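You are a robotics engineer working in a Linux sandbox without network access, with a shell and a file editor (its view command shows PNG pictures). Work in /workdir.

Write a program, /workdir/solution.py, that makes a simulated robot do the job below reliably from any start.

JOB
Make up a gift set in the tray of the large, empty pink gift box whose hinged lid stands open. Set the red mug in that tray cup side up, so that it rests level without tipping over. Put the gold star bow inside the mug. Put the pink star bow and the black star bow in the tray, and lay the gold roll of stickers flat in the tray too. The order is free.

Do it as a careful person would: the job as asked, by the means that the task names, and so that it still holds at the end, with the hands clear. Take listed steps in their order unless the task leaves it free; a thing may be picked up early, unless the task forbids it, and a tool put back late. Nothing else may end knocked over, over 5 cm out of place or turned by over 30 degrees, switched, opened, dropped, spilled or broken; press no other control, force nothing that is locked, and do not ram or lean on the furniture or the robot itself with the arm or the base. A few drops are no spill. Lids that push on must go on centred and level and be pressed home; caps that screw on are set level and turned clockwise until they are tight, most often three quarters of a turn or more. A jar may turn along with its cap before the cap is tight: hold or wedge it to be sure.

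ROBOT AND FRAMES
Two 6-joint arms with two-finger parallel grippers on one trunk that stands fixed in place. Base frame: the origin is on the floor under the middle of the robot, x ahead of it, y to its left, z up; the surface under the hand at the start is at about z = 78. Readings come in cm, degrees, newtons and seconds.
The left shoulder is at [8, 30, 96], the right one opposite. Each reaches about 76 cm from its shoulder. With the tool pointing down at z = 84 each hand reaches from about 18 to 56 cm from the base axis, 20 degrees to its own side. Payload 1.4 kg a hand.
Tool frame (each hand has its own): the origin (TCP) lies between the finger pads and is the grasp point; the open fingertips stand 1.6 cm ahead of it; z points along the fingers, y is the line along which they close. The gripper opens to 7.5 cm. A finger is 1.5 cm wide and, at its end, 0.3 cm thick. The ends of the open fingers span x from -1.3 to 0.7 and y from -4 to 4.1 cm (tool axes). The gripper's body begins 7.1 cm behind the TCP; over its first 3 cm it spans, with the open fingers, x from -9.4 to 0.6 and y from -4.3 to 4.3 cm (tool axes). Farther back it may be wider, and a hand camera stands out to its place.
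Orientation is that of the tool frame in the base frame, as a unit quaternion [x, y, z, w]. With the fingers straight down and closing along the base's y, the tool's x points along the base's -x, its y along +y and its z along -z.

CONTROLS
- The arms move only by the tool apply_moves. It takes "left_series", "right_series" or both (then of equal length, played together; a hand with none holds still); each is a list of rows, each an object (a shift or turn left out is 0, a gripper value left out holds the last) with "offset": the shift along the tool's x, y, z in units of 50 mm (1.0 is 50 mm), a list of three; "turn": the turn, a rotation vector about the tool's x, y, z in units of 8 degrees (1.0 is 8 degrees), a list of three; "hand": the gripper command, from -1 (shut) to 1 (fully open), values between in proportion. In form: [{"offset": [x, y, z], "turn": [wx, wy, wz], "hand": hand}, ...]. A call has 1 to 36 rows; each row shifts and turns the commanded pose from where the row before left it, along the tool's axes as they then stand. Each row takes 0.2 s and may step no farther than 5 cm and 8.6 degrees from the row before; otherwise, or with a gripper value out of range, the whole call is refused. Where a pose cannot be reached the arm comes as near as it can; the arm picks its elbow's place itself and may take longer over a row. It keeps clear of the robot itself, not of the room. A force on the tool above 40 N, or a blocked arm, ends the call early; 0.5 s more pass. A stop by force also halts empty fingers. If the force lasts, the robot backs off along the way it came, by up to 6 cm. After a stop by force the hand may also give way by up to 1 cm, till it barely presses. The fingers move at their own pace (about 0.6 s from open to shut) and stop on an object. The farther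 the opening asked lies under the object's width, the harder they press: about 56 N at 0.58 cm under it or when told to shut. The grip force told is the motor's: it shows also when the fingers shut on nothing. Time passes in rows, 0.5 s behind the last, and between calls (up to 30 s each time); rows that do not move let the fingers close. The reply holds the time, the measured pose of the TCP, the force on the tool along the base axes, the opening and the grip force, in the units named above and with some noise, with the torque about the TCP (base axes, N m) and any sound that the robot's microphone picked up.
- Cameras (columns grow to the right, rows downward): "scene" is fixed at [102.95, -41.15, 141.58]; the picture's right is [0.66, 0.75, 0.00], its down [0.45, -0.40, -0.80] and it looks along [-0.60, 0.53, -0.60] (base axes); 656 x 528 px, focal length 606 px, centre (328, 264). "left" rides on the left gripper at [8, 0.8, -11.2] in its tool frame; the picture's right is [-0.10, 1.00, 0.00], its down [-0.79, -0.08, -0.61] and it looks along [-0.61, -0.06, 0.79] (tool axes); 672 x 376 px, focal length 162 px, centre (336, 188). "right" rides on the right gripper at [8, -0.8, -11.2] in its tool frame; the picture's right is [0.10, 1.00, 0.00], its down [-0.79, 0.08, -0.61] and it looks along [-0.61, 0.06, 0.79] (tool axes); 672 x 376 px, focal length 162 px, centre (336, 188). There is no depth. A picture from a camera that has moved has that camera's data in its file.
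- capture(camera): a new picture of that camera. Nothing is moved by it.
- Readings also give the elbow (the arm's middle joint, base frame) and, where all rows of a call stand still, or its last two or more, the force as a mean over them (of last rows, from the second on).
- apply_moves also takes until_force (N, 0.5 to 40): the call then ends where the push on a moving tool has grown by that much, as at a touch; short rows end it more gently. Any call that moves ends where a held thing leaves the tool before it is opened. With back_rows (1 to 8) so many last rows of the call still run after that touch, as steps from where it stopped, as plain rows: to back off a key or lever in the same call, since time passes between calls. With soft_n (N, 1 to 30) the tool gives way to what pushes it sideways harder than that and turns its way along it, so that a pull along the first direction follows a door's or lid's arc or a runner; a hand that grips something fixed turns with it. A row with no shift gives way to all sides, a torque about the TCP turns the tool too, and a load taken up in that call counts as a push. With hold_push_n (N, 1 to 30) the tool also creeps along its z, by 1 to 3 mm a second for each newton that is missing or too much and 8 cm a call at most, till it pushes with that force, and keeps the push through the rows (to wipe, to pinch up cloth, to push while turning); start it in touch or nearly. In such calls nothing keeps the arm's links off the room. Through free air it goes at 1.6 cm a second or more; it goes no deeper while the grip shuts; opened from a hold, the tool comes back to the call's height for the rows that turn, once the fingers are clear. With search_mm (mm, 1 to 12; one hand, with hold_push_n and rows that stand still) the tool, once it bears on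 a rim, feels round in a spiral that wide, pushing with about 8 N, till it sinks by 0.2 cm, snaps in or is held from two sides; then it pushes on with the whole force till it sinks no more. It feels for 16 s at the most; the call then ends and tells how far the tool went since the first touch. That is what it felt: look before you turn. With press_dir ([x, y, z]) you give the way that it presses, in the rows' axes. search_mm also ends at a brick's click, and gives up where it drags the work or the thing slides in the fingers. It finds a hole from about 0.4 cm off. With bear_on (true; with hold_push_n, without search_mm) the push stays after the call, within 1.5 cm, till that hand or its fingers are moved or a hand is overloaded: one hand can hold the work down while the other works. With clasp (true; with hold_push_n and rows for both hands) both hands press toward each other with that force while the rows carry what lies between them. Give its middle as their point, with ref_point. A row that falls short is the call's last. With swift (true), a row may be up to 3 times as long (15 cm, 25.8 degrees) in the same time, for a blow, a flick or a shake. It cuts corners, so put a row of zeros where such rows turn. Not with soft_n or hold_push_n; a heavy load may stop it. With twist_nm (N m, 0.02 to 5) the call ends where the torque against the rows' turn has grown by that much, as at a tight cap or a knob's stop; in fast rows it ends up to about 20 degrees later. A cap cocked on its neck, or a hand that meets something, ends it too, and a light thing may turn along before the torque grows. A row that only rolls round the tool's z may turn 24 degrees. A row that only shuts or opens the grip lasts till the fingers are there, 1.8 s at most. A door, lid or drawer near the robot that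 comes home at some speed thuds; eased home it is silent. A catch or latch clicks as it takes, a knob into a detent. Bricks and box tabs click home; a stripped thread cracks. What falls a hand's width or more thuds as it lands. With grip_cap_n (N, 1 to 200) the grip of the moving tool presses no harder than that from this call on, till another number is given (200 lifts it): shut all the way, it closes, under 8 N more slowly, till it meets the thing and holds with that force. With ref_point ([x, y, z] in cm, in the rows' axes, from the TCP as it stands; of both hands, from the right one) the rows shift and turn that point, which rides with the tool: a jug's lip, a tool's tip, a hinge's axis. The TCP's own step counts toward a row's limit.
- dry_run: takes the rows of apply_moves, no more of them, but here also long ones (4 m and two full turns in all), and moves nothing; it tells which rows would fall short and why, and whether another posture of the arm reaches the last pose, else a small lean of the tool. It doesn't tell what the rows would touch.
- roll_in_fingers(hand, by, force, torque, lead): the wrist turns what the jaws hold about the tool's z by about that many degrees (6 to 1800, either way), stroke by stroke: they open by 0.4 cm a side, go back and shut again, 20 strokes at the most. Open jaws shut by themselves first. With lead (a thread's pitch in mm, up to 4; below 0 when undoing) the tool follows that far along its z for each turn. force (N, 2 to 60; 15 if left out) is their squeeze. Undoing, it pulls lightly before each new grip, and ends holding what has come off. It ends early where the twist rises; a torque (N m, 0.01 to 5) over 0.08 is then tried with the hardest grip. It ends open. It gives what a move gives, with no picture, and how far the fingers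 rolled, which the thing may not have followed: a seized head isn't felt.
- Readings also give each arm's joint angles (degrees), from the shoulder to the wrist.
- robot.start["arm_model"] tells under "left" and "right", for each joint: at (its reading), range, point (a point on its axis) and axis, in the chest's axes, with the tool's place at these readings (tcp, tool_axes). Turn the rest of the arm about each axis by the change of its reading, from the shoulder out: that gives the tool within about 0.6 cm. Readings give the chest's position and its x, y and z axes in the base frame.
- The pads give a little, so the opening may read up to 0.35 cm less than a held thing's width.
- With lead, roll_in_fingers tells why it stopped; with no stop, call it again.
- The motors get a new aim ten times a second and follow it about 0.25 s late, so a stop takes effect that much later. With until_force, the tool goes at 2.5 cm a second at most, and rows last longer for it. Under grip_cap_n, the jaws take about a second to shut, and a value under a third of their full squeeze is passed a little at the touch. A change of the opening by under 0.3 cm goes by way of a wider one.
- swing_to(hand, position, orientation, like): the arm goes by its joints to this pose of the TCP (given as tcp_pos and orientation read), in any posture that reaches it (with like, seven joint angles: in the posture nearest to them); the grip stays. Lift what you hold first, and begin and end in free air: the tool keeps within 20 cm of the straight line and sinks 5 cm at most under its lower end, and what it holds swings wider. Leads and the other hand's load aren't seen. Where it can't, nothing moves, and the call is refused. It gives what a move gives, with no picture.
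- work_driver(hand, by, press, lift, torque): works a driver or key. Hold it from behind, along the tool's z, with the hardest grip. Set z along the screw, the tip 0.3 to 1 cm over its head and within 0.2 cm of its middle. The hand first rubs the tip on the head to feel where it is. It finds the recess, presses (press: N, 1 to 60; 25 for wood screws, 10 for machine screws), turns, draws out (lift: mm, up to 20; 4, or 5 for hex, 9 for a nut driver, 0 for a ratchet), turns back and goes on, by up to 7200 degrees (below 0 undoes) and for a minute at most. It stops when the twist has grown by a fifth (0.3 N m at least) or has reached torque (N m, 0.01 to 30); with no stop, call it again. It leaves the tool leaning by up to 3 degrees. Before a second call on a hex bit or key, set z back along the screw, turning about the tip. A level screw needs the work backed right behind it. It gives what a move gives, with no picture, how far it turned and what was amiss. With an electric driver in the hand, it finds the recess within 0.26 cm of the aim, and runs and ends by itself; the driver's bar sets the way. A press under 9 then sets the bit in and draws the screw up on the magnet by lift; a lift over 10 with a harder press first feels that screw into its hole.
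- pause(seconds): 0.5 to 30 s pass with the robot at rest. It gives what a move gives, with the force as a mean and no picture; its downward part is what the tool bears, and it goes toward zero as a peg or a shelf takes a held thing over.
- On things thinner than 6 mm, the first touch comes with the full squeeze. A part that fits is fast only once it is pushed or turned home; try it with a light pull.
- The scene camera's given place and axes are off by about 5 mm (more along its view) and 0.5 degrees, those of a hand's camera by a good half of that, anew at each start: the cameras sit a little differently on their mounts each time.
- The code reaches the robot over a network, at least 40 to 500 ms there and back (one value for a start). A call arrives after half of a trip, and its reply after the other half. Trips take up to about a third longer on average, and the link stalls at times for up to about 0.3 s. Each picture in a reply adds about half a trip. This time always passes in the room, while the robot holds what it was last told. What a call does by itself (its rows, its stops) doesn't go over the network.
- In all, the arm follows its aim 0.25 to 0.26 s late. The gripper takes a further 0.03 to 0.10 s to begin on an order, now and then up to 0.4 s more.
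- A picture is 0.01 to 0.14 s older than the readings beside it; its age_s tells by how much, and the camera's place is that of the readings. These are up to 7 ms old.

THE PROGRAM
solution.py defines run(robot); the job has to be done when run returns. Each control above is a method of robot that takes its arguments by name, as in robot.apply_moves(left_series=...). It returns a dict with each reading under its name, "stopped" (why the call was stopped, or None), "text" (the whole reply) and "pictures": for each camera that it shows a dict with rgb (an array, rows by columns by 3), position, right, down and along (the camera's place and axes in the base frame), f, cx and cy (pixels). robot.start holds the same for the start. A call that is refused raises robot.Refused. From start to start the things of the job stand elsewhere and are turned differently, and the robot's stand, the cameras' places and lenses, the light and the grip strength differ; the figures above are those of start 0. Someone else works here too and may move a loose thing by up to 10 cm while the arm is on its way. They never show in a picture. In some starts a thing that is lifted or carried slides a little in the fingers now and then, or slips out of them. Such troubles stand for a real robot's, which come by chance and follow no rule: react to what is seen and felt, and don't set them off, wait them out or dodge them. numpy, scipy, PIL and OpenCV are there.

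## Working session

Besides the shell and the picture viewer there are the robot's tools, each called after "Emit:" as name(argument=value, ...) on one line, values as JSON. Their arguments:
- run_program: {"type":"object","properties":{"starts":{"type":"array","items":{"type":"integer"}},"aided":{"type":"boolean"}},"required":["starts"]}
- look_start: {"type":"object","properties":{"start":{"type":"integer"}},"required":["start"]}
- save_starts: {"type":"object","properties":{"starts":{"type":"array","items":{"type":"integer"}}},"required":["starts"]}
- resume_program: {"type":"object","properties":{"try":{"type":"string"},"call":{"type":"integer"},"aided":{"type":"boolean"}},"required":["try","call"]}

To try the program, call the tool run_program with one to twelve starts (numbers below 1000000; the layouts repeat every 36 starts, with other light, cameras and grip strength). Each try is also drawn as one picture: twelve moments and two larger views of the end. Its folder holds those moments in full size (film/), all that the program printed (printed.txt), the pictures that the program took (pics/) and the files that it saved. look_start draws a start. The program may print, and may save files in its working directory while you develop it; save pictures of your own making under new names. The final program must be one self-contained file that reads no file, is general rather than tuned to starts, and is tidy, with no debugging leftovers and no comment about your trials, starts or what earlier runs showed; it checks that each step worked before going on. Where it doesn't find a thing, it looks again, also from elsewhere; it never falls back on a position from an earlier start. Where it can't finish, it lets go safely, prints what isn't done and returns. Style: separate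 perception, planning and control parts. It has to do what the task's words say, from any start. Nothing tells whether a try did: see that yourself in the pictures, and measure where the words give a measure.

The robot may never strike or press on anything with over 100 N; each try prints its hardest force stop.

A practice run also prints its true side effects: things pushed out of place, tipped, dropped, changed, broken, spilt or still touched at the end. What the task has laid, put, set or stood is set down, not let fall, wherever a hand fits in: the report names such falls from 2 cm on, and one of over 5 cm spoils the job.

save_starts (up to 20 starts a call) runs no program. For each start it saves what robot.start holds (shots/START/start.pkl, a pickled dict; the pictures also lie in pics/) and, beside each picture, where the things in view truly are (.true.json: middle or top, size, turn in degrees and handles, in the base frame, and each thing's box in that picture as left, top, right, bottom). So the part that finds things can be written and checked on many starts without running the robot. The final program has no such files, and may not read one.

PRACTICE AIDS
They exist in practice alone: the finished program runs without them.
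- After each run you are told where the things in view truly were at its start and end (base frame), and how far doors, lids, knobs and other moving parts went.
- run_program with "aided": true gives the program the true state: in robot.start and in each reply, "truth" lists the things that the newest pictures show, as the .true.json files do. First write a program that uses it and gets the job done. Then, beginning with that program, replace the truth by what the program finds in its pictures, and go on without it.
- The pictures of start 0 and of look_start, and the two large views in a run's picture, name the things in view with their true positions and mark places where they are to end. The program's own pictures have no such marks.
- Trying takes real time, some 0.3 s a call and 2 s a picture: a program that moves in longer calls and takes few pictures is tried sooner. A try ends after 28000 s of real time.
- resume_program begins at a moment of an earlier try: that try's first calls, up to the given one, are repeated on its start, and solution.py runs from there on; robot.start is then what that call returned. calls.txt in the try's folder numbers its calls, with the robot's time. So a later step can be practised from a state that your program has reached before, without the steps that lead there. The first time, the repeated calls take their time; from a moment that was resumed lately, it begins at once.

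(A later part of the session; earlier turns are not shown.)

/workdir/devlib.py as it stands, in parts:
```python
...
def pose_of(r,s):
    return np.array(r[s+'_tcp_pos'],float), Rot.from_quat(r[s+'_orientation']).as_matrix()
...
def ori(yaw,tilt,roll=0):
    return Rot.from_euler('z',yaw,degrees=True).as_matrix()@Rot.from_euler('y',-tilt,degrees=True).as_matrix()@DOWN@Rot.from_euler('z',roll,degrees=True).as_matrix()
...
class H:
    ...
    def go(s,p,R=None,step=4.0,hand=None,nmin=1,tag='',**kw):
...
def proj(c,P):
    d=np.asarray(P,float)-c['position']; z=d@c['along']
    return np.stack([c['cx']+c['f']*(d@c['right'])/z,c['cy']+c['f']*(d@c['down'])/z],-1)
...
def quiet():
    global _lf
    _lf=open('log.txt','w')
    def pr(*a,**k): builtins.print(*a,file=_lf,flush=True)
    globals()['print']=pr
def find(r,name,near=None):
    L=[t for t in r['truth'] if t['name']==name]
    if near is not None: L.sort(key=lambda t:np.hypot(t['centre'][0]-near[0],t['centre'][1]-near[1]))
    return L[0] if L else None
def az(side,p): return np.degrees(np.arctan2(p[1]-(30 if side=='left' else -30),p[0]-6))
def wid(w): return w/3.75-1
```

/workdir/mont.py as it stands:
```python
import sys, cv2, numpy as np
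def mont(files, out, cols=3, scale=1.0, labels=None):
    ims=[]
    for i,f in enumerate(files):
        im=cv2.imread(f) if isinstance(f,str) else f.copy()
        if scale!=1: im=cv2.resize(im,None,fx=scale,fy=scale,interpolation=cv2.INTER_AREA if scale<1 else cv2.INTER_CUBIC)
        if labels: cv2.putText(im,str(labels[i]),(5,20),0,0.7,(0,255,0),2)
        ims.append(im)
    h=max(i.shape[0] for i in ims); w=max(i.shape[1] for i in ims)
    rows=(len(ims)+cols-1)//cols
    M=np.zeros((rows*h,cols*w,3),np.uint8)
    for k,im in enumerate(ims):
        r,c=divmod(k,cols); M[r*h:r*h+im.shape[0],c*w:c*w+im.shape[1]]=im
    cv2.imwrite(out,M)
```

View /workdir/v/a.png

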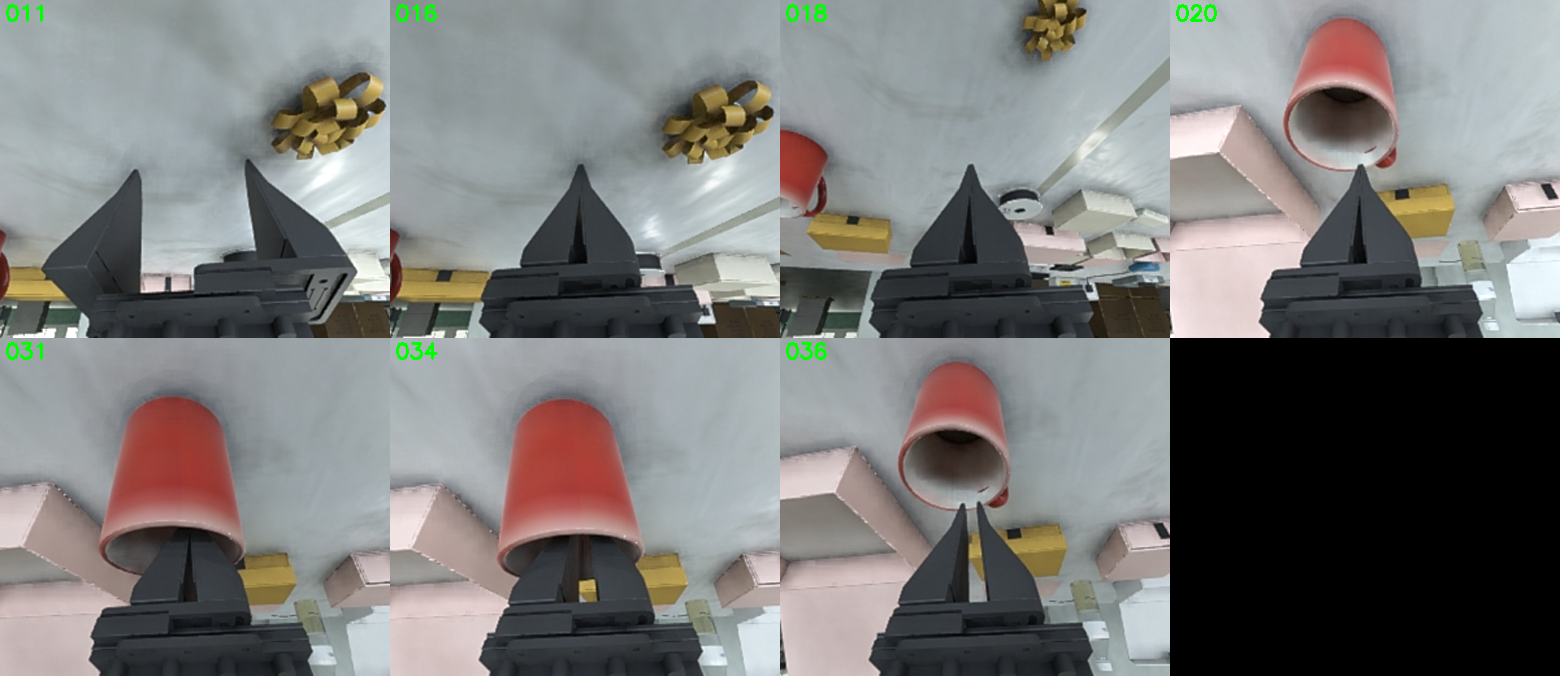

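```bash
cd /workdir; cat devlib.py > solution.py; cat >> solution.py <<'E'
def run(robot):
    quiet()
    h=H(robot,'left')
    b=np.array(find(robot.start,'star bow',(40,42))['centre']); m=np.array(find(robot.start,'mug')['centre'])
    def snap(tag,*cams):
        for c in cams:
            r=robot.capture(camera=c)
        print(tag,[(t['name'],t['centre'],t.get('tilt')) for t in r['truth'] if t['name'] in('mug','star bow') ])
        return r
    R=ori(az('left',b),22)
    h.go([b[0],b[1],85],R)
    for i in range(3): h.go(h.p,nmin=3,tag='still')
    r=robot.pause(seconds=2); print(r['left_tcp_pos'])
    b=np.array(find(snap('above','left'),'star bow',b)['centre'])
    h.go([b[0],b[1],84],R)
    for i in range(2): h.go(h.p,nmin=3,tag='still')
    b=np.array(find(snap('above','left'),'star bow',b)['centre'])
    h.go([b[0],b[1],79.6],R,step=1)
    h.go(h.p,nmin=3,tag='still')
    snap('down','left')
    r=h.go(h.p,hand=-1,grip_cap_n=10); print(r['text'])
    snap('closed','left')
    h.go([b[0],b[1],93],R)
    snap('lifted','left')
    r=h.go(h.p,hand=-1,grip_cap_n=30,nmin=3); snap('30N','left')
    r=h.go(h.p,hand=-1,grip_cap_n=200,nmin=3); snap('full','left')
    R=ori(az('left',m),22)
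    h.go([m[0],m[1],91],R)
    for i in range(3): h.go(h.p,nmin=3,tag='still')
    snap('over','left','scene')
    for z in [89,88.5,88,87.5,87]:
        r=h.go([m[0],m[1],z],R,step=0.5)
        snap('z%s'%z,'left')
        if r['left_tcp_pos'][2]-z>0.9: break
    r=h.go(h.p,hand=wid(r['left_grip_width']+0.7),nmin=3); print(r['text'])
    snap('open','left')
    h.go([m[0],m[1],93],R)
    snap('up','left','scene')
E
```

```text
(no output)
```

Emit:
run_program(starts=[0], aided=true)

```text
start 0: the program ran to its end; ended at 33 s after 36 calls; force stops 0; side effects: none; picture: runs/007_start0/film.png
truly, at the start (base frame, cm): mug middle [60.0, 21.9, 82.7], turned 25.0 degrees; pink large magnetic gift box tray top [72.0, -9.0, 78.2], turned -92.0 degrees; star bow middle [40.2, 42.5, 78.9], turned 168.0 degrees; star bow middle [32.6, 16.4, 78.9], turned -68.0 degrees; star bow middle [30.4, 27.0, 78.9], turned 9.0 degrees; seal sticker roll middle [49.4, -18.6, 79.5], turned -152.0 degrees; cord offcut middle [41.9, -27.0, 78.2]; black rag middle [42.4, -3.0, 78.2]; ribbon spool middle [63.0, 59.0, 79.4], turned -164.0 degrees; large magnetic gift box middle [72.0, -9.0, 81.5], turned -92.0 degrees; gold magnetic gift box ribbon tab middle [80.8, 25.0, 79.3], turned to 0.0 degrees (shut -150.0, open 150.0)
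truly, at the end (base frame, cm): mug middle [60.0, 21.8, 82.7], turned 25.0 degrees; pink large magnetic gift box tray top [72.0, -9.0, 78.2], turned -92.0 degrees; star bow middle [57.6, 21.1, 79.6], turned 92.0 degrees; star bow middle [32.6, 16.4, 78.9], turned -68.0 degrees; star bow middle [30.4, 27.0, 78.9], turned 9.0 degrees; seal sticker roll middle [49.4, -18.6, 79.5], turned -152.0 degrees; cord offcut middle [41.9, -27.0, 78.2]; gold magnetic gift box ribbon tab middle [80.8, 25.0, 79.3], turned to 0.0 degrees (shut -150.0, open 150.0); gold magnetic gift box lid middle [85.8, 25.0, 82.9], turned to -0.0 degrees (shut 0.0, open 125.0); black rag middle [42.4, -3.0, 78.2]; magnetic gift box middle [87.0, 25.0, 80.5], turned -90.0 degrees; large magnetic gift box middle [72.0, -9.0, 81.5], turned -92.0 degrees; pink sliding gift box ribbon tab middle [83.4, 49.0, 80.3], turned to -0.0 degrees (shut -150.0, open 150.0); ribbon spool middle [63.0, 59.0, 79.4], turned -164.0 degrees; pink sliding gift box drawer middle [90.8, 49.0, 79.8], slid to -0.0 (shut 0.0, open 10.0); sliding gift box middle [91.0, 49.0, 80.7], turned -90.0 degrees
truly, parts that move: gold magnetic gift box ribbon tab turns from -150 (shut) to 150 (open) degrees: 0 at the start, 0 to 0 on the way, 0 at the end; pink sliding gift box ribbon tab turns from -150 (shut) to 150 (open) degrees: -0 at the start, -0 to -0 on the way, -0 at the end; pink magnetic gift box ribbon tab turns from -150 (shut) to 150 (open) degrees: 0 at the start, 0 to 0 on the way, 0 at the end; gold magnetic gift box lid turns from 0 (shut) to 125 (open) degrees: -0 at the start, -0 to -0 on the way, -0 at the end; pink magnetic gift box lid turns from 0 (shut) to 125 (open) degrees: -0 at the start, -0 to -0 on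 the way, -0 at the end; pink sliding gift box drawer slides from 0 (shut) to 100 (open) mm: -0 at the start, -0 to -0 on the way, -0 at the end
```

```bash
cd /workdir; D=$(ls -d runs/* | tail -1); grep -v -E "^(right_|chest|left_(el|joint|mom|ori|tcp|ft))" $D/log.txt | cut -c1-160; python3 -c "
from mont import *; import glob
f=sorted(glob.glob('$D/pics/*left.png'))[2:]
mont([cv2.imread(x)[70:270,216:456] for x in f],'v/a.png',5,1.3,[x[-12:-9] for x in f])"
```

```text
 left t 1.4 cmd [40.2 42.5 85. ] err [ 0.06  0.34 -0.42] rot [0.1 1.  0. ] F [4.4, 2.0, -0.5] w 7.49 0.0 stop None []
still left t 2.6 cmd [40.2 42.5 85. ] err [ 0.04  0.35 -0.43] rot [0.1 1.  0. ] F [4.6, 1.6, -0.6] w 7.49 0.0 stop None []
still left t 3.8 cmd [40.2 42.5 85. ] err [ 0.04  0.35 -0.43] rot [0.1 1.  0. ] F [4.7, 1.0, -0.6] w 7.49 0.1 stop None []
still left t 5.1 cmd [40.2 42.5 85. ] err [ 0.03  0.35 -0.43] rot [0.1 1.  0. ] F [3.5, 1.3, -1.0] w 7.49 0.0 stop None []
[40.22, 42.85, 84.57]
above [('mug', [60.0, 21.9, 82.7], 0), ('star bow', [47.4, 44.1, 78.9], 0), ('star bow', [32.6, 16.4, 78.9], 0), ('star bow', [30.4, 27.0, 78.9], 0)]
 left t 8.8 cmd [47.4 44.1 84. ] err [-0.17  0.19  0.28] rot [ 0.3 -0.4  0. ] F [-6.9, -2.0, 0.7] w 7.49 0.0 stop None []
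still left t 10.0 cmd [47.4 44.1 84. ] err [-0.16  0.2   0.29] rot [ 0.3 -0.4  0. ] F [-5.0, -0.9, 0.8] w 7.49 0.0 stop None []
still left t 11.2 cmd [47.4 44.1 84. ] err [-0.15  0.19  0.29] rot [ 0.3 -0.4  0. ] F [-4.6, -1.3, -0.6] w 7.49 0.0 stop None []
above [('mug', [60.0, 21.9, 82.7], 0), ('star bow', [47.4, 44.1, 78.9], 0), ('star bow', [32.6, 16.4, 78.9], 0), ('star bow', [30.4, 27.0, 78.9], 0)]
 left t 13.0 cmd [47.4 44.1 79.6] err [0.15 0.22 0.5 ] rot [ 0.2 -0.3 -0.1] F [0.2, 0.5, 1.8] w 7.49 0.0 stop None []
still left t 14.2 cmd [47.4 44.1 79.6] err [0.15 0.22 0.5 ] rot [ 0.2 -0.3 -0.1] F [-0.5, 0.7, 2.9] w 7.49 0.0 stop None []
down [('mug', [60.0, 21.9, 82.7], 0), ('star bow', [47.4, 44.1, 78.9], 0), ('star bow', [32.6, 16.4, 78.9], 0), ('star bow', [30.4, 27.0, 78.9], 0)]
 left t 16.9 cmd [47.4 44.1 79.6] err [0.13 0.24 0.36] rot [ 0.3 -0.3 -0.1] F [-1.4, -0.6, 1.5] w 4.99 10.2 stop None []
t: 16.9
left_mean force: [-0.12, 0.25, 1.45]
left_grip_width: 4.99
left_grasp_force: 10.2
left joints allow a turn about the tool's z of: [120.0, -120.0]
closed [('mug', [60.0, 21.9, 82.7], 0), ('star bow', [47.4, 44.1, 79.0], 0), ('star bow', [32.6, 16.4, 78.9], 0), ('star bow', [30.4, 27.0, 78.9], 0)]
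 left t 18.5 cmd [47.4 44.1 93. ] err [-0.28 -0.02 -0.94] rot [-0.3  1.1 -0. ] F [-4.1, -1.0, -3.2] w 4.99 10.3 stop None []
lifted [('mug', [60.0, 21.9, 82.7], 0), ('star bow', [46.9, 43.9, 91.0], 1), ('star bow', [32.6, 16.4, 78.9], 0), ('star bow', [30.4, 27.0, 78.9], 0)]
 left t 19.9 cmd [47.4 44.1 93. ] err [-0.28 -0.03 -0.88] rot [-0.3  1.  -0. ] F [2.4, 1.2, -1.1] w 4.94 25.6 stop None []
30N [('mug', [60.0, 21.9, 82.7], 0), ('star bow', [46.9, 43.9, 91.1], 1), ('star bow', [32.6, 16.4, 78.9], 0), ('star bow', [30.4, 27.0, 78.9], 0)]
 left t 21.2 cmd [47.4 44.1 93. ] err [-0.28 -0.01 -0.69] rot [-0.3  1.  -0. ] F [-1.5, 0.4, -3.2] w 4.9 54.2 stop None []
full [('mug', [60.0, 21.9, 82.7], 0), ('star bow', [46.9, 43.9, 91.3], 1), ('star bow', [32.6, 16.4, 78.9], 0), ('star bow', [30.4, 27.0, 78.9], 0)]
 left t 23.5 cmd [60.  21.9 91. ] err [-0.22 -0.06  0.37] rot [-0.1 -0.7  0.3] F [-12.7, 2.5, -3.0] w 4.9 54.1 stop None []
still left t 24.7 cmd [60.  21.9 91. ] err [-0.2  -0.12  0.47] rot [-0.1 -0.7  0.3] F [-8.0, 1.5, -2.4] w 4.9 54.2 stop None []
still left t 25.9 cmd [60.  21.9 91. ] err [-0.2  -0.13  0.47] rot [-0.1 -0.7  0.3] F [-7.9, 1.2, -1.6] w 4.9 53.9 stop None []
still left t 27.1 cmd [60.  21.9 91. ] err [-0.2  -0.13  0.47] rot [-0.1 -0.7  0.3] F [-8.3, 1.2, -2.1] w 4.9 54.1 stop None []
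over [('mug', [60.0, 21.9, 82.7], 0), ('star bow', [59.5, 22.0, 90.4], 0), ('star bow', [32.6, 16.4, 78.9], 0), ('star bow', [30.4, 27.0, 78.9], 0)]
 left t 28.8 cmd [60.  21.9 89. ] err [-0.05 -0.06  0.51] rot [ 0.  -0.4  0.4] F [6.7, -1.6, 3.8] w 4.9 54.2 stop None []
z89 [('mug', [60.0, 21.9, 82.8], 0), ('star bow', [59.7, 22.0, 88.4], 1), ('star bow', [32.6, 16.4, 78.9], 0), ('star bow', [30.4, 27.0, 78.9], 0)]
 left t 29.8 cmd [60.  21.9 88.5] err [-0.02  0.04  0.93] rot [ 0.1 -0.7  0.4] F [2.7, 0.0, 3.6] w 4.9 53.8 stop None []
z88.5 [('mug', [60.1, 21.9, 82.8], 0), ('star bow', [59.7, 22.1, 88.4], 1), ('star bow', [32.6, 16.4, 78.9], 0), ('star bow', [30.4, 27.0, 78.9], 0)]
 left t 31.4 cmd [60.  21.9 88.5] err [-0.03 -0.01  0.92] rot [-0.  -0.7  0.1] F [3.3, -0.4, 3.0] w 5.62 0.1 stop None []
t: 31.4
left_mean force: [2.55, -0.4, 2.72]
left_grip_width: 5.62
left_grasp_force: 0.1
left joints allow a turn about the tool's z of: [120.0, -120.0]
open [('mug', [60.0, 21.8, 82.7], 0), ('star bow', [57.6, 21.1, 79.6], 180), ('star bow', [32.6, 16.4, 78.9], 0), ('star bow', [30.4, 27.0, 78.9], 0)]
 left t 32.5 cmd [60.  21.9 93. ] err [ 0.01  0.01 -0.66] rot [-0.  -0.7  0.1] F [0.2, 0.3, 0.2] w 5.62 0.1 stop None []
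up [('mug', [60.0, 21.8, 82.7], 0), ('star bow', [57.6, 21.1, 79.6], 180), ('star bow', [32.6, 16.4, 78.9], 0), ('star bow', [30.4, 27.0, 78.9], 0)]
```

View /workdir/v/a.png

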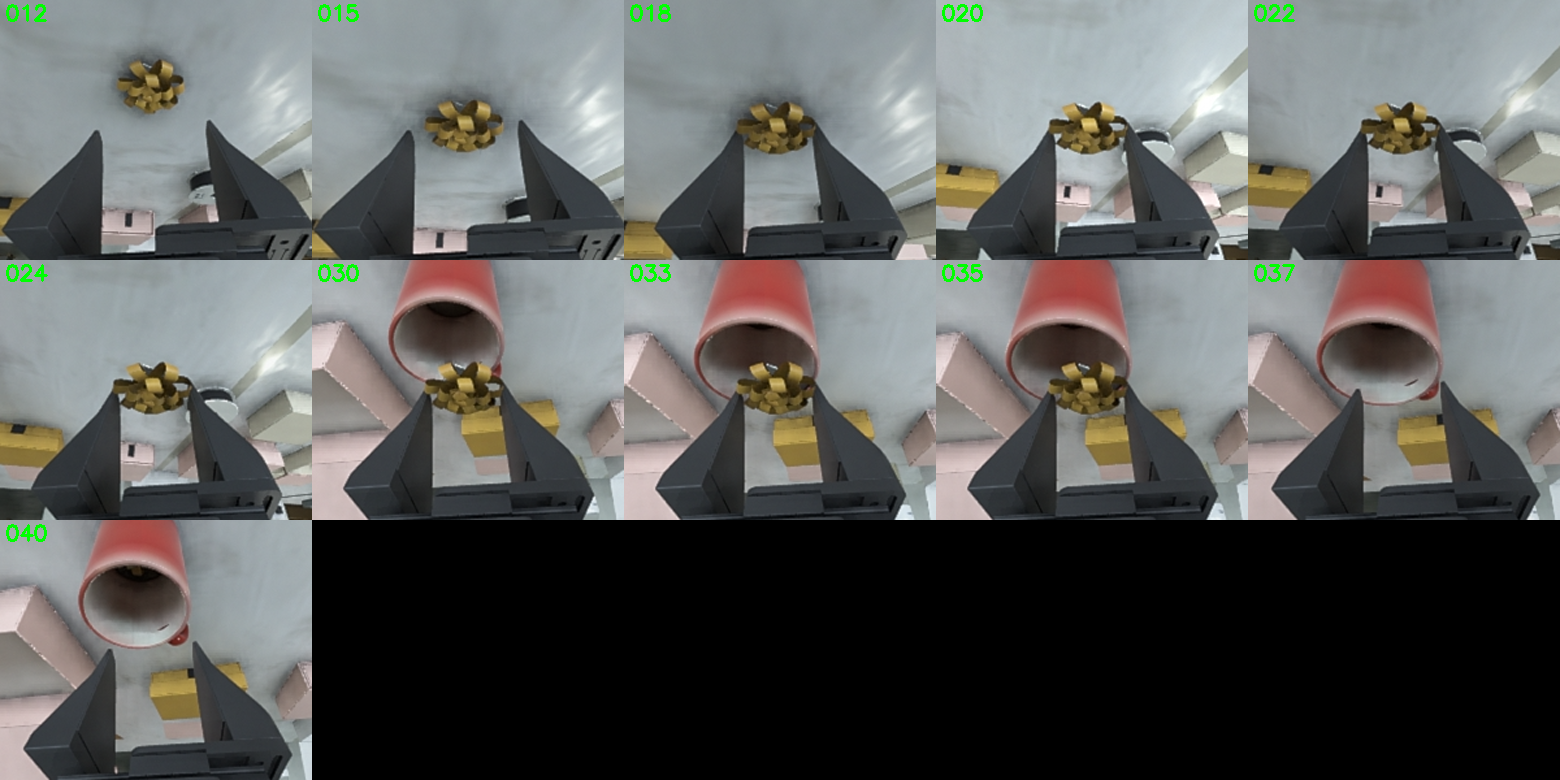

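```bash
cd /workdir; cat > data.py <<'E'
from devlib import *; import json, cv2
from mont import mont
def start(i): return pickle.load(open(f'shots/{i}/start.pkl','rb'))
def truth(i):
    seen={}
    for c in ['scene','left','right']:
        for t in json.load(open(f'shots/{i}/pics/000_{c}.true.json'))['things']:
            seen.setdefault((t['name'],tuple(t.get('centre') or t.get('top'))),t)
    return list(seen.values())
def mug_axis(t):
    a=np.radians(t['yaw']); return np.array(t['centre'][:2])-1.9*np.array([np.cos(a),np.sin(a)])
E
python3 -c "
from data import *
for i in range(0,8):
    s=start(i)
    o=''
    for side in ['left','right']:
        c=s['pictures'][side]; p,R=pose_of(s,side)
        o+=str(np.round(R.T@(c['position']-p),2))+str(np.round(R.T@c['along'],3))+' %.1f  '%c['f']
    print(i,o,s['pictures']['scene']['f'],s['pictures']['scene']['rgb'].shape)
print({(start(i)['pictures'][c]['rgb'].shape,start(i)['pictures'][c]['f']) for i in range(36) for c in ['left','right']})
print([int(start(i)['pictures']['scene']['f']) for i in range(36)])
ims=[]
for i,c in [(0,'scene'),(19,'scene'),(10,'scene'),(16,'scene'),(0,'left'),(19,'right')]:
    im=start(i)['pictures'][c]['rgb'].astype(np.float32); im=cv2.GaussianBlur(im,(0,0),0.8)+6
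    L=np.log(im); m=im.min(2); sel=(im.max(2)/m<1.25)&(m>80)
    L-=np.median(L[sel],0)
    a=L[...,0]-L[...,1]; b=L[...,1]-L[...,2]
    ims.append(cv2.applyColorMap(np.uint8(np.clip((a+0.1)/0.5,0,1)*255),cv2.COLORMAP_TURBO))
mont(ims,'v/a.png',3,0.8)
"
```

```text
0 [  8.     0.69 -11.23][-0.608 -0.059  0.792] 162.1  [  7.93  -0.71 -11.21][-0.608  0.061  0.792] 162.1   606.2 (528, 656, 3)
1 [  7.93   0.73 -11.24][-0.609 -0.059  0.791] 162.1  [  8.05  -0.69 -11.19][-0.609  0.061  0.79 ] 162.1   551.5 (528, 656, 3)
2 [  8.09   0.81 -11.19][-0.61  -0.059  0.79 ] 162.1  [  7.92  -0.82 -11.19][-0.609  0.06   0.791] 162.1   614.6 (528, 656, 3)
3 [  7.92   0.71 -11.22][-0.609 -0.058  0.791] 162.1  [  8.03  -0.7  -11.24][-0.608  0.062  0.792] 162.1   599.2 (528, 656, 3)
4 [  8.     0.67 -11.19][-0.611 -0.059  0.79 ] 162.1  [  8.01  -0.67 -11.2 ][-0.608  0.06   0.792] 162.1   632.7 (528, 656, 3)
5 [  8.02   0.94 -11.2 ][-0.61  -0.062  0.79 ] 162.1  [  8.06  -0.88 -11.24][-0.61   0.059  0.79 ] 162.1   725.3 (528, 656, 3)
6 [  8.04   0.71 -11.18][-0.61  -0.061  0.79 ] 162.1  [  7.93  -0.77 -11.22][-0.609  0.061  0.791] 162.1   581.0 (528, 656, 3)
7 [  8.02   0.83 -11.18][-0.61  -0.059  0.79 ] 162.1  [  8.08  -0.87 -11.2 ][-0.611  0.06   0.79 ] 162.1   725.3 (528, 656, 3)
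{((376, 672, 3), 162.1)}
[606, 551, 614, 599, 632, 725, 581, 725, 556, 576, 725, 598, 599, 576, 692, 625, 725, 556, 725, 597, 627, 511, 725, 725, 635, 725, 608, 725, 654, 725, 541, 641, 697, 550, 725, 601]
```

View /workdir/v/a.png

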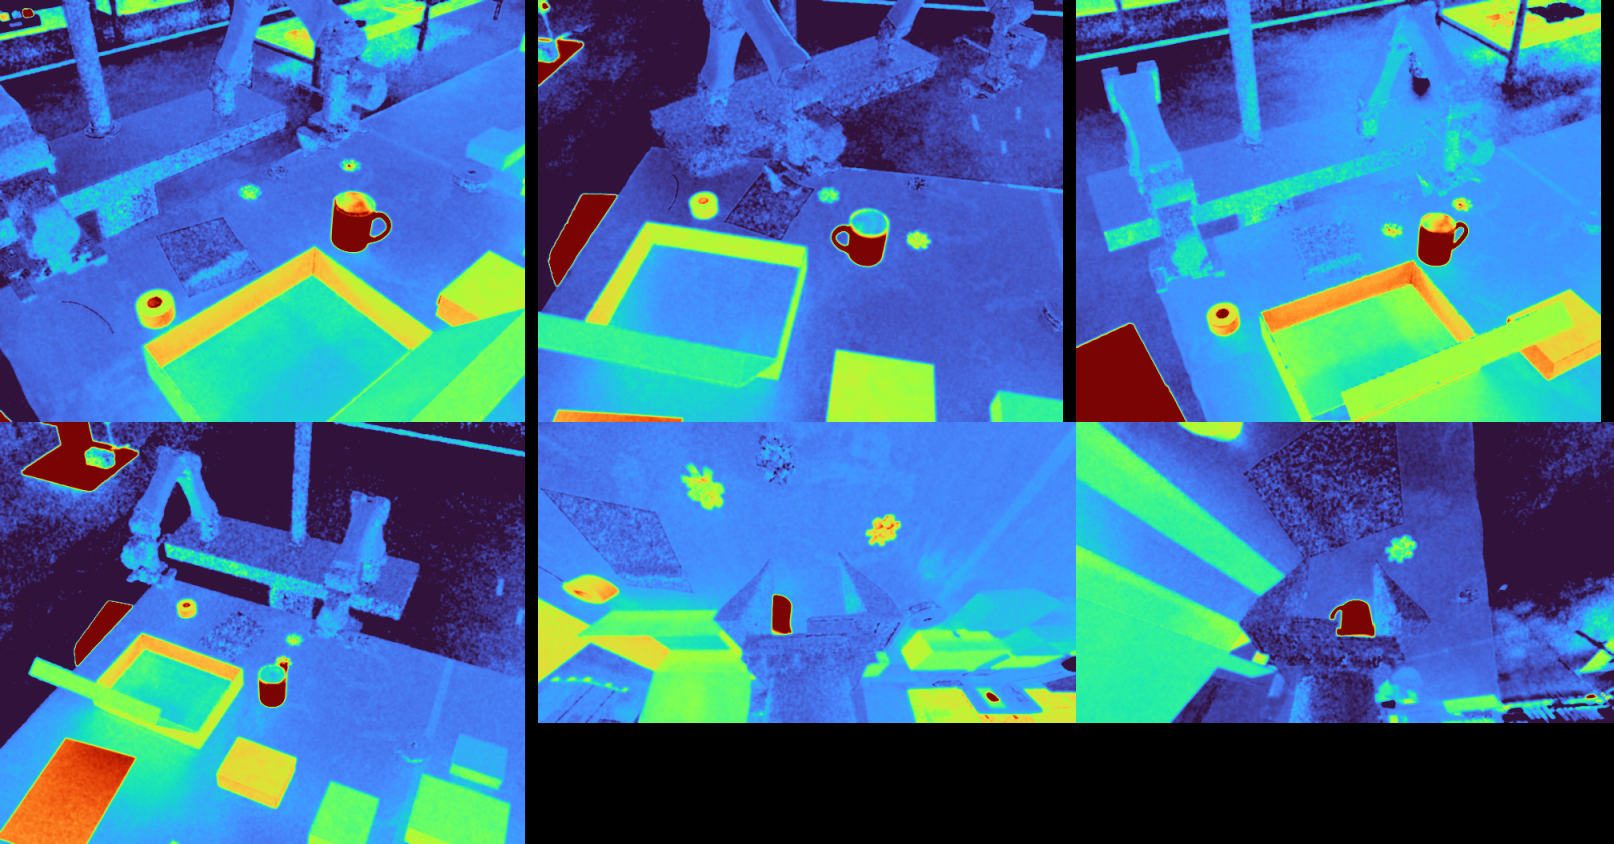

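```bash
cd /workdir; python3 -c "
from data import *
ims=[]
for side in ['left','right']:
    G=[]
    for i in range(36):
        c=start(i)['pictures'][side]; G.append(cv2.cvtColor(c['rgb'],cv2.COLOR_RGB2GRAY).astype(np.float32))
    ref=G[0]; M=np.zeros(ref.shape,np.uint8)
    M[150:376,215:470]=1
    f=lambda g: cv2.GaussianBlur(np.clip(g,60,110),(0,0),1.0)
    A=[];sh=[]
    for i,g in enumerate(G):
        r=cv2.matchTemplate(f(g)[135:225,255:415],f(ref)[155:205,275:395],cv2.TM_CCOEFF_NORMED); _,v,_,l=cv2.minMaxLoc(r)
        sh.append((l[0]-20,l[1]-20,round(v,2)))
        A.append(cv2.warpAffine(g,np.float32([[1,0,20-l[0]],[0,1,20-l[1]]]),g.shape[::-1]))
    print(side,sh,np.mean(sh,0),np.std(sh,0))
    m=np.uint8(np.median(A,0)); m=cv2.cvtColor(np.uint8((m/255)**0.6*255),cv2.COLOR_GRAY2BGR)
    S=3; m=cv2.resize(m[140:376,200:480],None,fx=S,fy=S,interpolation=cv2.INTER_CUBIC)
    s=start(0); c=s['pictures'][side]; p,R=pose_of(s,side)
    for sg in (1,-1):
        P=np.array([[0.7,3.75*sg,1.6],[0.7,3.75*sg,-5.3],[0.7,6.1*sg,-5.3],[0.7,4.05*sg,1.6]])
        u=(proj(c,P@R.T+p)-np.mean(sh,0)[:2]-[200,140]+0.5)*S
        cv2.polylines(m,[np.int32(u)],True,(0,255,0),1)
    ims.append(m)
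mont(ims,'v/a.png',2)
print({(start(i)['pictures'][c]['cx'],start(i)['pictures'][c]['cy']) for i in range(36) for c in ['left','right','scene']})
"
```

```text
left [(0, 0, 1.0), (1, 0, 0.95), (-1, 2, 0.82), (4, -1, 0.98), (7, 20, 0.11), (2, 2, 0.99), (5, -2, 0.98), (4, 5, 0.91), (6, 3, 0.97), (2, 0, 0.88), (0, -2, 0.91), (1, -1, 0.97), (2, -3, 0.97), (1, 0, 0.95), (0, 3, 0.93), (1, -3, 0.98), (2, -2, 0.99), (3, 0, 0.97), (3, -4, 0.98), (6, 13, 0.06), (1, -1, 0.99), (0, 1, 0.99), (-1, 2, 0.89), (-1, 3, 0.99), (1, -3, 0.95), (2, 0, 0.99), (4, 12, 0.75), (2, 5, 0.91), (-1, 2, 0.95), (3, -5, 0.94), (3, 1, 0.9), (0, 5, 0.98), (3, -2, 0.99), (2, 0, 1.0), (0, 0, 0.98), (2, -14, 0.74)] [1.91666667 1.         0.89555556] [2.03271849 5.47722558 0.20625556]
right [(0, 0, 1.0), (-1, 1, 0.86), (1, -2, 0.95), (-2, -1, 0.79), (3, 5, 0.69), (1, -3, 0.93), (3, 1, 0.97), (4, -2, 0.96), (3, 1, 0.88), (2, -5, 0.56), (6, 4, 0.74), (1, 4, 0.94), (-2, -3, 0.89), (1, 3, 0.97), (2, 6, 0.83), (20, 20, 0.59), (2, 3, 0.82), (2, 3, 0.86), (0, -1, 0.95), (-2, 7, 0.82), (-2, 2, 0.81), (0, -5, 0.91), (6, 0, 0.93), (2, 3, 0.95), (3, 1, 0.97), (5, 2, 0.95), (0, -1, 0.97), (2, 0, 0.92), (19, 20, 0.47), (4, -7, 0.91), (3, 0, 0.91), (-2, -4, 0.92), (1, 2, 0.81), (1, -1, 0.92), (2, 3, 0.86), (0, -1, 0.95)] [2.44444444 1.52777778 0.86555556] [4.63947102 5.43898536 0.12081769]
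{(328.0, 264.0), (336.0, 188.0)}
```

View /workdir/v/a.png

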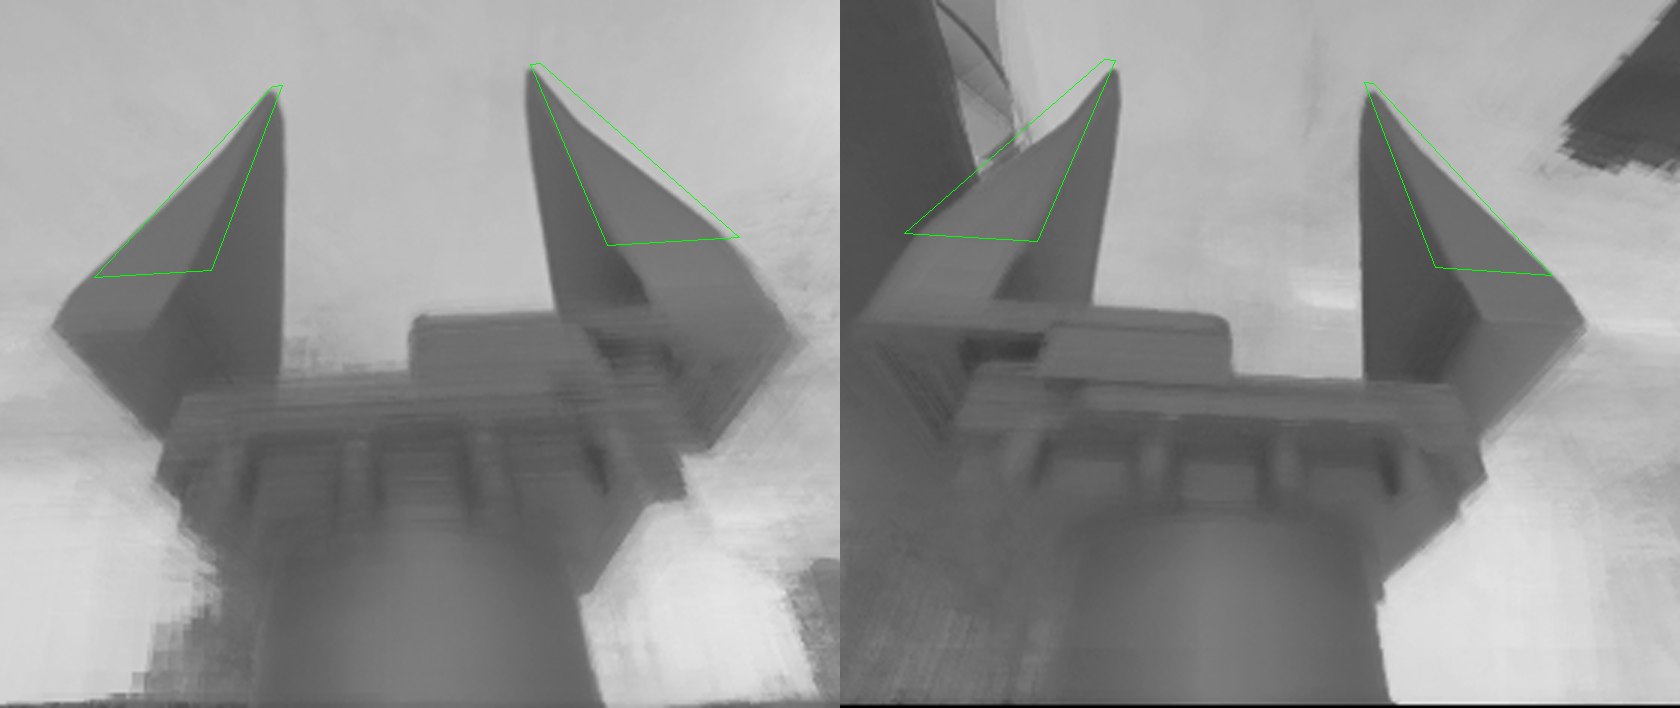

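```bash
mkdir -p /workdir/src; cd /workdir/src; cat > p0_head.py <<'E'
"""Make up a gift set: mug, sticker roll and two bows into the tray, the gold bow into the mug.

Parts: geometry, perception, planning, control, and the job that ties them together.
Lengths are in cm and angles in degrees, in the base frame unless said otherwise.
"""
from dataclasses import dataclass, field, replace

import cv2
import numpy as np
from scipy.ndimage import gaussian_filter1d
from scipy.spatial.transform import Rotation

TABLE_Z = 78.0
UP = np.array([0.0, 0.0, 1.0])
SIDES = ("left", "right")

# The gift box, in its own frame: x from the front wall to the hinge, y across, z up from the table.
BOX_HALF = np.array([12.6, 17.25])
BOX_HEIGHT = 7.0
BOX_WALL = 0.3
TRAY_FLOOR = 0.2
LID_LEAN = 35.0
LID_FLAP = 5.5


@dataclass(frozen=True)
class Kind:
    """A round thing of the job."""
    colour: str
    radius: float
    height: float


MUG, ROLL = "red mug", "gold roll of stickers"
GOLD_BOW, PINK_BOW, BLACK_BOW = "gold star bow", "pink star bow", "black star bow"
BOWS = (GOLD_BOW, PINK_BOW, BLACK_BOW)
KINDS = {
    MUG: Kind("red", 3.9, 9.5),
    ROLL: Kind("gold", 3.2, 3.0),
    GOLD_BOW: Kind("gold", 2.55, 1.9),
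    PINK_BOW: Kind("pink", 2.55, 1.9),
    BLACK_BOW: Kind("black", 2.55, 1.9),
}
MUG_WALL = 0.4
# Middle line of the mug's handle: distance from the mug's axis, height over its foot.
HANDLE = np.array([[4.5, 7.9], [5.6, 7.8], [6.6, 7.1], [7.2, 5.8], [7.0, 4.5], [6.3, 3.4], [5.3, 2.7], [4.4, 2.4]])
E
cat > p1_geom.py <<'E'


# ======================================================================================
# Geometry
# ======================================================================================

def turn(axis, degrees):
    """Rotation matrices about base axis 0, 1 or 2, for any array of angles."""
    angle = np.radians(np.asarray(degrees, float))
    i, j = (axis + 1) % 3, (axis + 2) % 3
    matrix = np.zeros(angle.shape + (3, 3))
    matrix[..., axis, axis] = 1.0
    matrix[..., i, i] = matrix[..., j, j] = np.cos(angle)
    matrix[..., j, i] = np.sin(angle)
    matrix[..., i, j] = -np.sin(angle)
    return matrix


def from_vector(degrees):
    return Rotation.from_rotvec(degrees, degrees=True).as_matrix()


def to_vector(matrix):
    return Rotation.from_matrix(matrix).as_rotvec(degrees=True)


def wrap(degrees):
    return (np.asarray(degrees) + 180.0) % 360.0 - 180.0


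def bearing(vector):
    vector = np.asarray(vector)
    return np.degrees(np.arctan2(vector[..., 1], vector[..., 0]))


def heading(degrees):
    """Level unit vectors."""
    angle = np.radians(np.asarray(degrees, float))
    return np.stack([np.cos(angle), np.sin(angle), np.zeros_like(angle)], -1)


def length(vectors):
    return np.linalg.norm(vectors, axis=-1)


def ramp(values, low, high):
    return np.clip((values - low) / (high - low), 0.0, 1.0)


def grid(*axes):
    """All combinations of the given values, one to a row."""
    return np.stack([part.ravel() for part in np.meshgrid(*axes, indexing="ij")], -1).astype(float)


def at_height(xy, z):
    xy = np.asarray(xy, float)[..., :2]
    return np.concatenate([xy, np.broadcast_to(np.asarray(z, float)[..., None], xy.shape[:-1] + (1,))], -1)


@dataclass
class Pose:
    """A place and the axes that go with it; both may be arrays of several."""
    p: np.ndarray
    R: np.ndarray

    def __getitem__(self, index):
        return Pose(self.p[index], self.R[index])

    def shifted(self, shift):
        p = self.p + shift
        return Pose(p, np.broadcast_to(self.R, p.shape + (3,)))

    def outward(self, points):
        """Points given in this frame, in the base frame."""
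        points = np.asarray(points, float)
        if points.ndim == 1:
            return self.p + self.R @ points
        return self.p[..., None, :] + points @ np.swapaxes(self.R, -1, -2)

    def inward(self, points):
        """Points given in the base frame, in this (single) frame."""
        return (points - self.p) @ self.R


def box_slabs():
    """The box's walls, lid and flap in its own frame, each as (frame, half sizes)."""
    (depth, width), high, thin = BOX_HALF, BOX_HEIGHT / 2, BOX_WALL / 2
    slabs = []
    for sign in (1, -1):
        slabs.append((Pose(np.array([sign * (depth - thin), 0, high]), np.eye(3)), np.array([thin, width, high])))
        slabs.append((Pose(np.array([0, sign * (width - thin), high]), np.eye(3)), np.array([depth, thin, high])))
    hinge = Pose(np.array([depth, 0, BOX_HEIGHT]), turn(1, LID_LEAN))
    slabs.append((Pose(hinge.outward([0, 0, depth]), hinge.R), np.array([thin, width, depth])))
    slabs.append((Pose(hinge.outward([-LID_FLAP / 2, 0, 2 * depth]), hinge.R), np.array([LID_FLAP / 2, width, thin])))
    return slabs


BOX_SLABS = box_slabs()
E
cat > ../load.py <<'E'
import glob,sys
def load(upto=9):
    g={'__name__':'sol'}
    import types; m=types.ModuleType('sol'); sys.modules['sol']=m
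    for f in sorted(glob.glob('/workdir/src/p*.py')):
        if int(f.split('/')[-1][1])<=upto: exec(compile(open(f).read(),f,'exec'),m.__dict__)
    return m
E
cd ..; cat > t_model.py <<'E'
from data import *; from load import load
S=load(1)
from scipy.optimize import least_squares
# calibrate the scene camera on the true pixel boxes, then overlay the models
th=np.linspace(0,2*np.pi,90)
def cyl(c,r,z0,z1,r1=None):
    r1=r if r1 is None else r1
    return np.r_[np.c_[c[0]+r*np.cos(th),c[1]+r*np.sin(th),z0+0*th],np.c_[c[0]+r1*np.cos(th),c[1]+r1*np.sin(th),z1+0*th]]
def moved(c,x,about):
    Q=Rot.from_rotvec(np.radians(x[:3])).as_matrix(); d=dict(c)
    for k in('right','down','along'): d[k]=Q@c[k]
    d['position']=about+x[3:6]+Q@(c['position']-about); return d
def true_cam(i):
    c=start(i)['pictures']['scene']; obs=[]
    for t in json.load(open(f'shots/{i}/pics/000_scene.true.json'))['things']:
        if 'box' not in t: continue
        if t['name']=='star bow': P=cyl(t['centre'],2.5,78.4,79.7,1.7)
        elif t['name'] in('seal sticker roll','ribbon spool'): P=cyl(t['centre'],t['size'][0]/2,*t['foot_top_z'])
        elif t['name']=='black rag': P=np.array(t['corners'])
        else: continue
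        obs.append((P,np.array(t['box'],float)))
    def res(x):
        d=moved(c,x,c['position']); o=[]
        for P,b in obs:
            u=proj(d,P); e=np.r_[u.min(0),u.max(0)]-b-[0,0,1,1]
            e[(b<=1)|(b>=[999,999,654,526])]=0; o.append(e)
        return np.r_[np.concatenate(o),x[:3]/0.5,x[3:]/0.6]
    x=np.zeros(6)
    for fs in (4,1): x=least_squares(res,x,loss='cauchy',f_scale=fs).x
    return moved(c,x,c['position']),x
if __name__=='__main__':
  ims=[]
  for i,crop in [(29,(30,0,360,330)),(33,(90,230,420+100,528)),(13,(100,230,430,528)),(0,(380,215,520,335))]:
    c,x=true_cam(i); print(i,np.round(x,2)); T=truth(i)
    k=max(2,round(700/(crop[2]-crop[0]))); im=cv2.resize(c['rgb'][crop[1]:crop[3],crop[0]:crop[2],::-1],None,fx=k,fy=k,interpolation=cv2.INTER_CUBIC)
    def draw(P,col=(0,255,0),closed=False): cv2.polylines(im,[np.int32(((proj(c,P)-crop[:2])*k-0.5)*16)],closed,col,1,cv2.LINE_AA,4)
    b=[t for t in T if t['name']=='large magnetic gift box'][0]
    B=S.Pose(S.at_height(b['centre'],78),S.turn(2,b['yaw']+90))
    for fr,h in S.BOX_SLABS:
        V=S.grid([-1,1],[-1,1],[-1,1])
        for a in range(8):
            for bb in range(a):
                if abs(V[a]-V[bb]).sum()==2: draw(B.outward(fr.outward(V[[a,bb]]*h)))
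    m=[t for t in T if t['name']=='mug'][0]; ax=mug_axis(m)
    for r,z in [(3.9,78),(3.9,87.5),(3.5,87.5)]: draw(cyl(ax,r,z,z)[:90])
    draw(S.at_height(ax,78)+S.HANDLE[:,:1]*S.heading(m['yaw'])+S.HANDLE[:,1:]*S.UP,(255,255,0))
    ims.append(im)
  mont(ims,'v/a.png',2)
E
python3 t_model.py
```

```text
29 [ 0.1  -0.2   0.35  0.12  0.99 -0.01]
33 [ 0.35  0.55  0.19 -0.11  0.03 -0.07]
13 [-0.19  0.03 -0.07 -0.56 -0.92 -0.5 ]
0 [-0.02  0.06  0.11 -0.01 -0.7   0.08]
```

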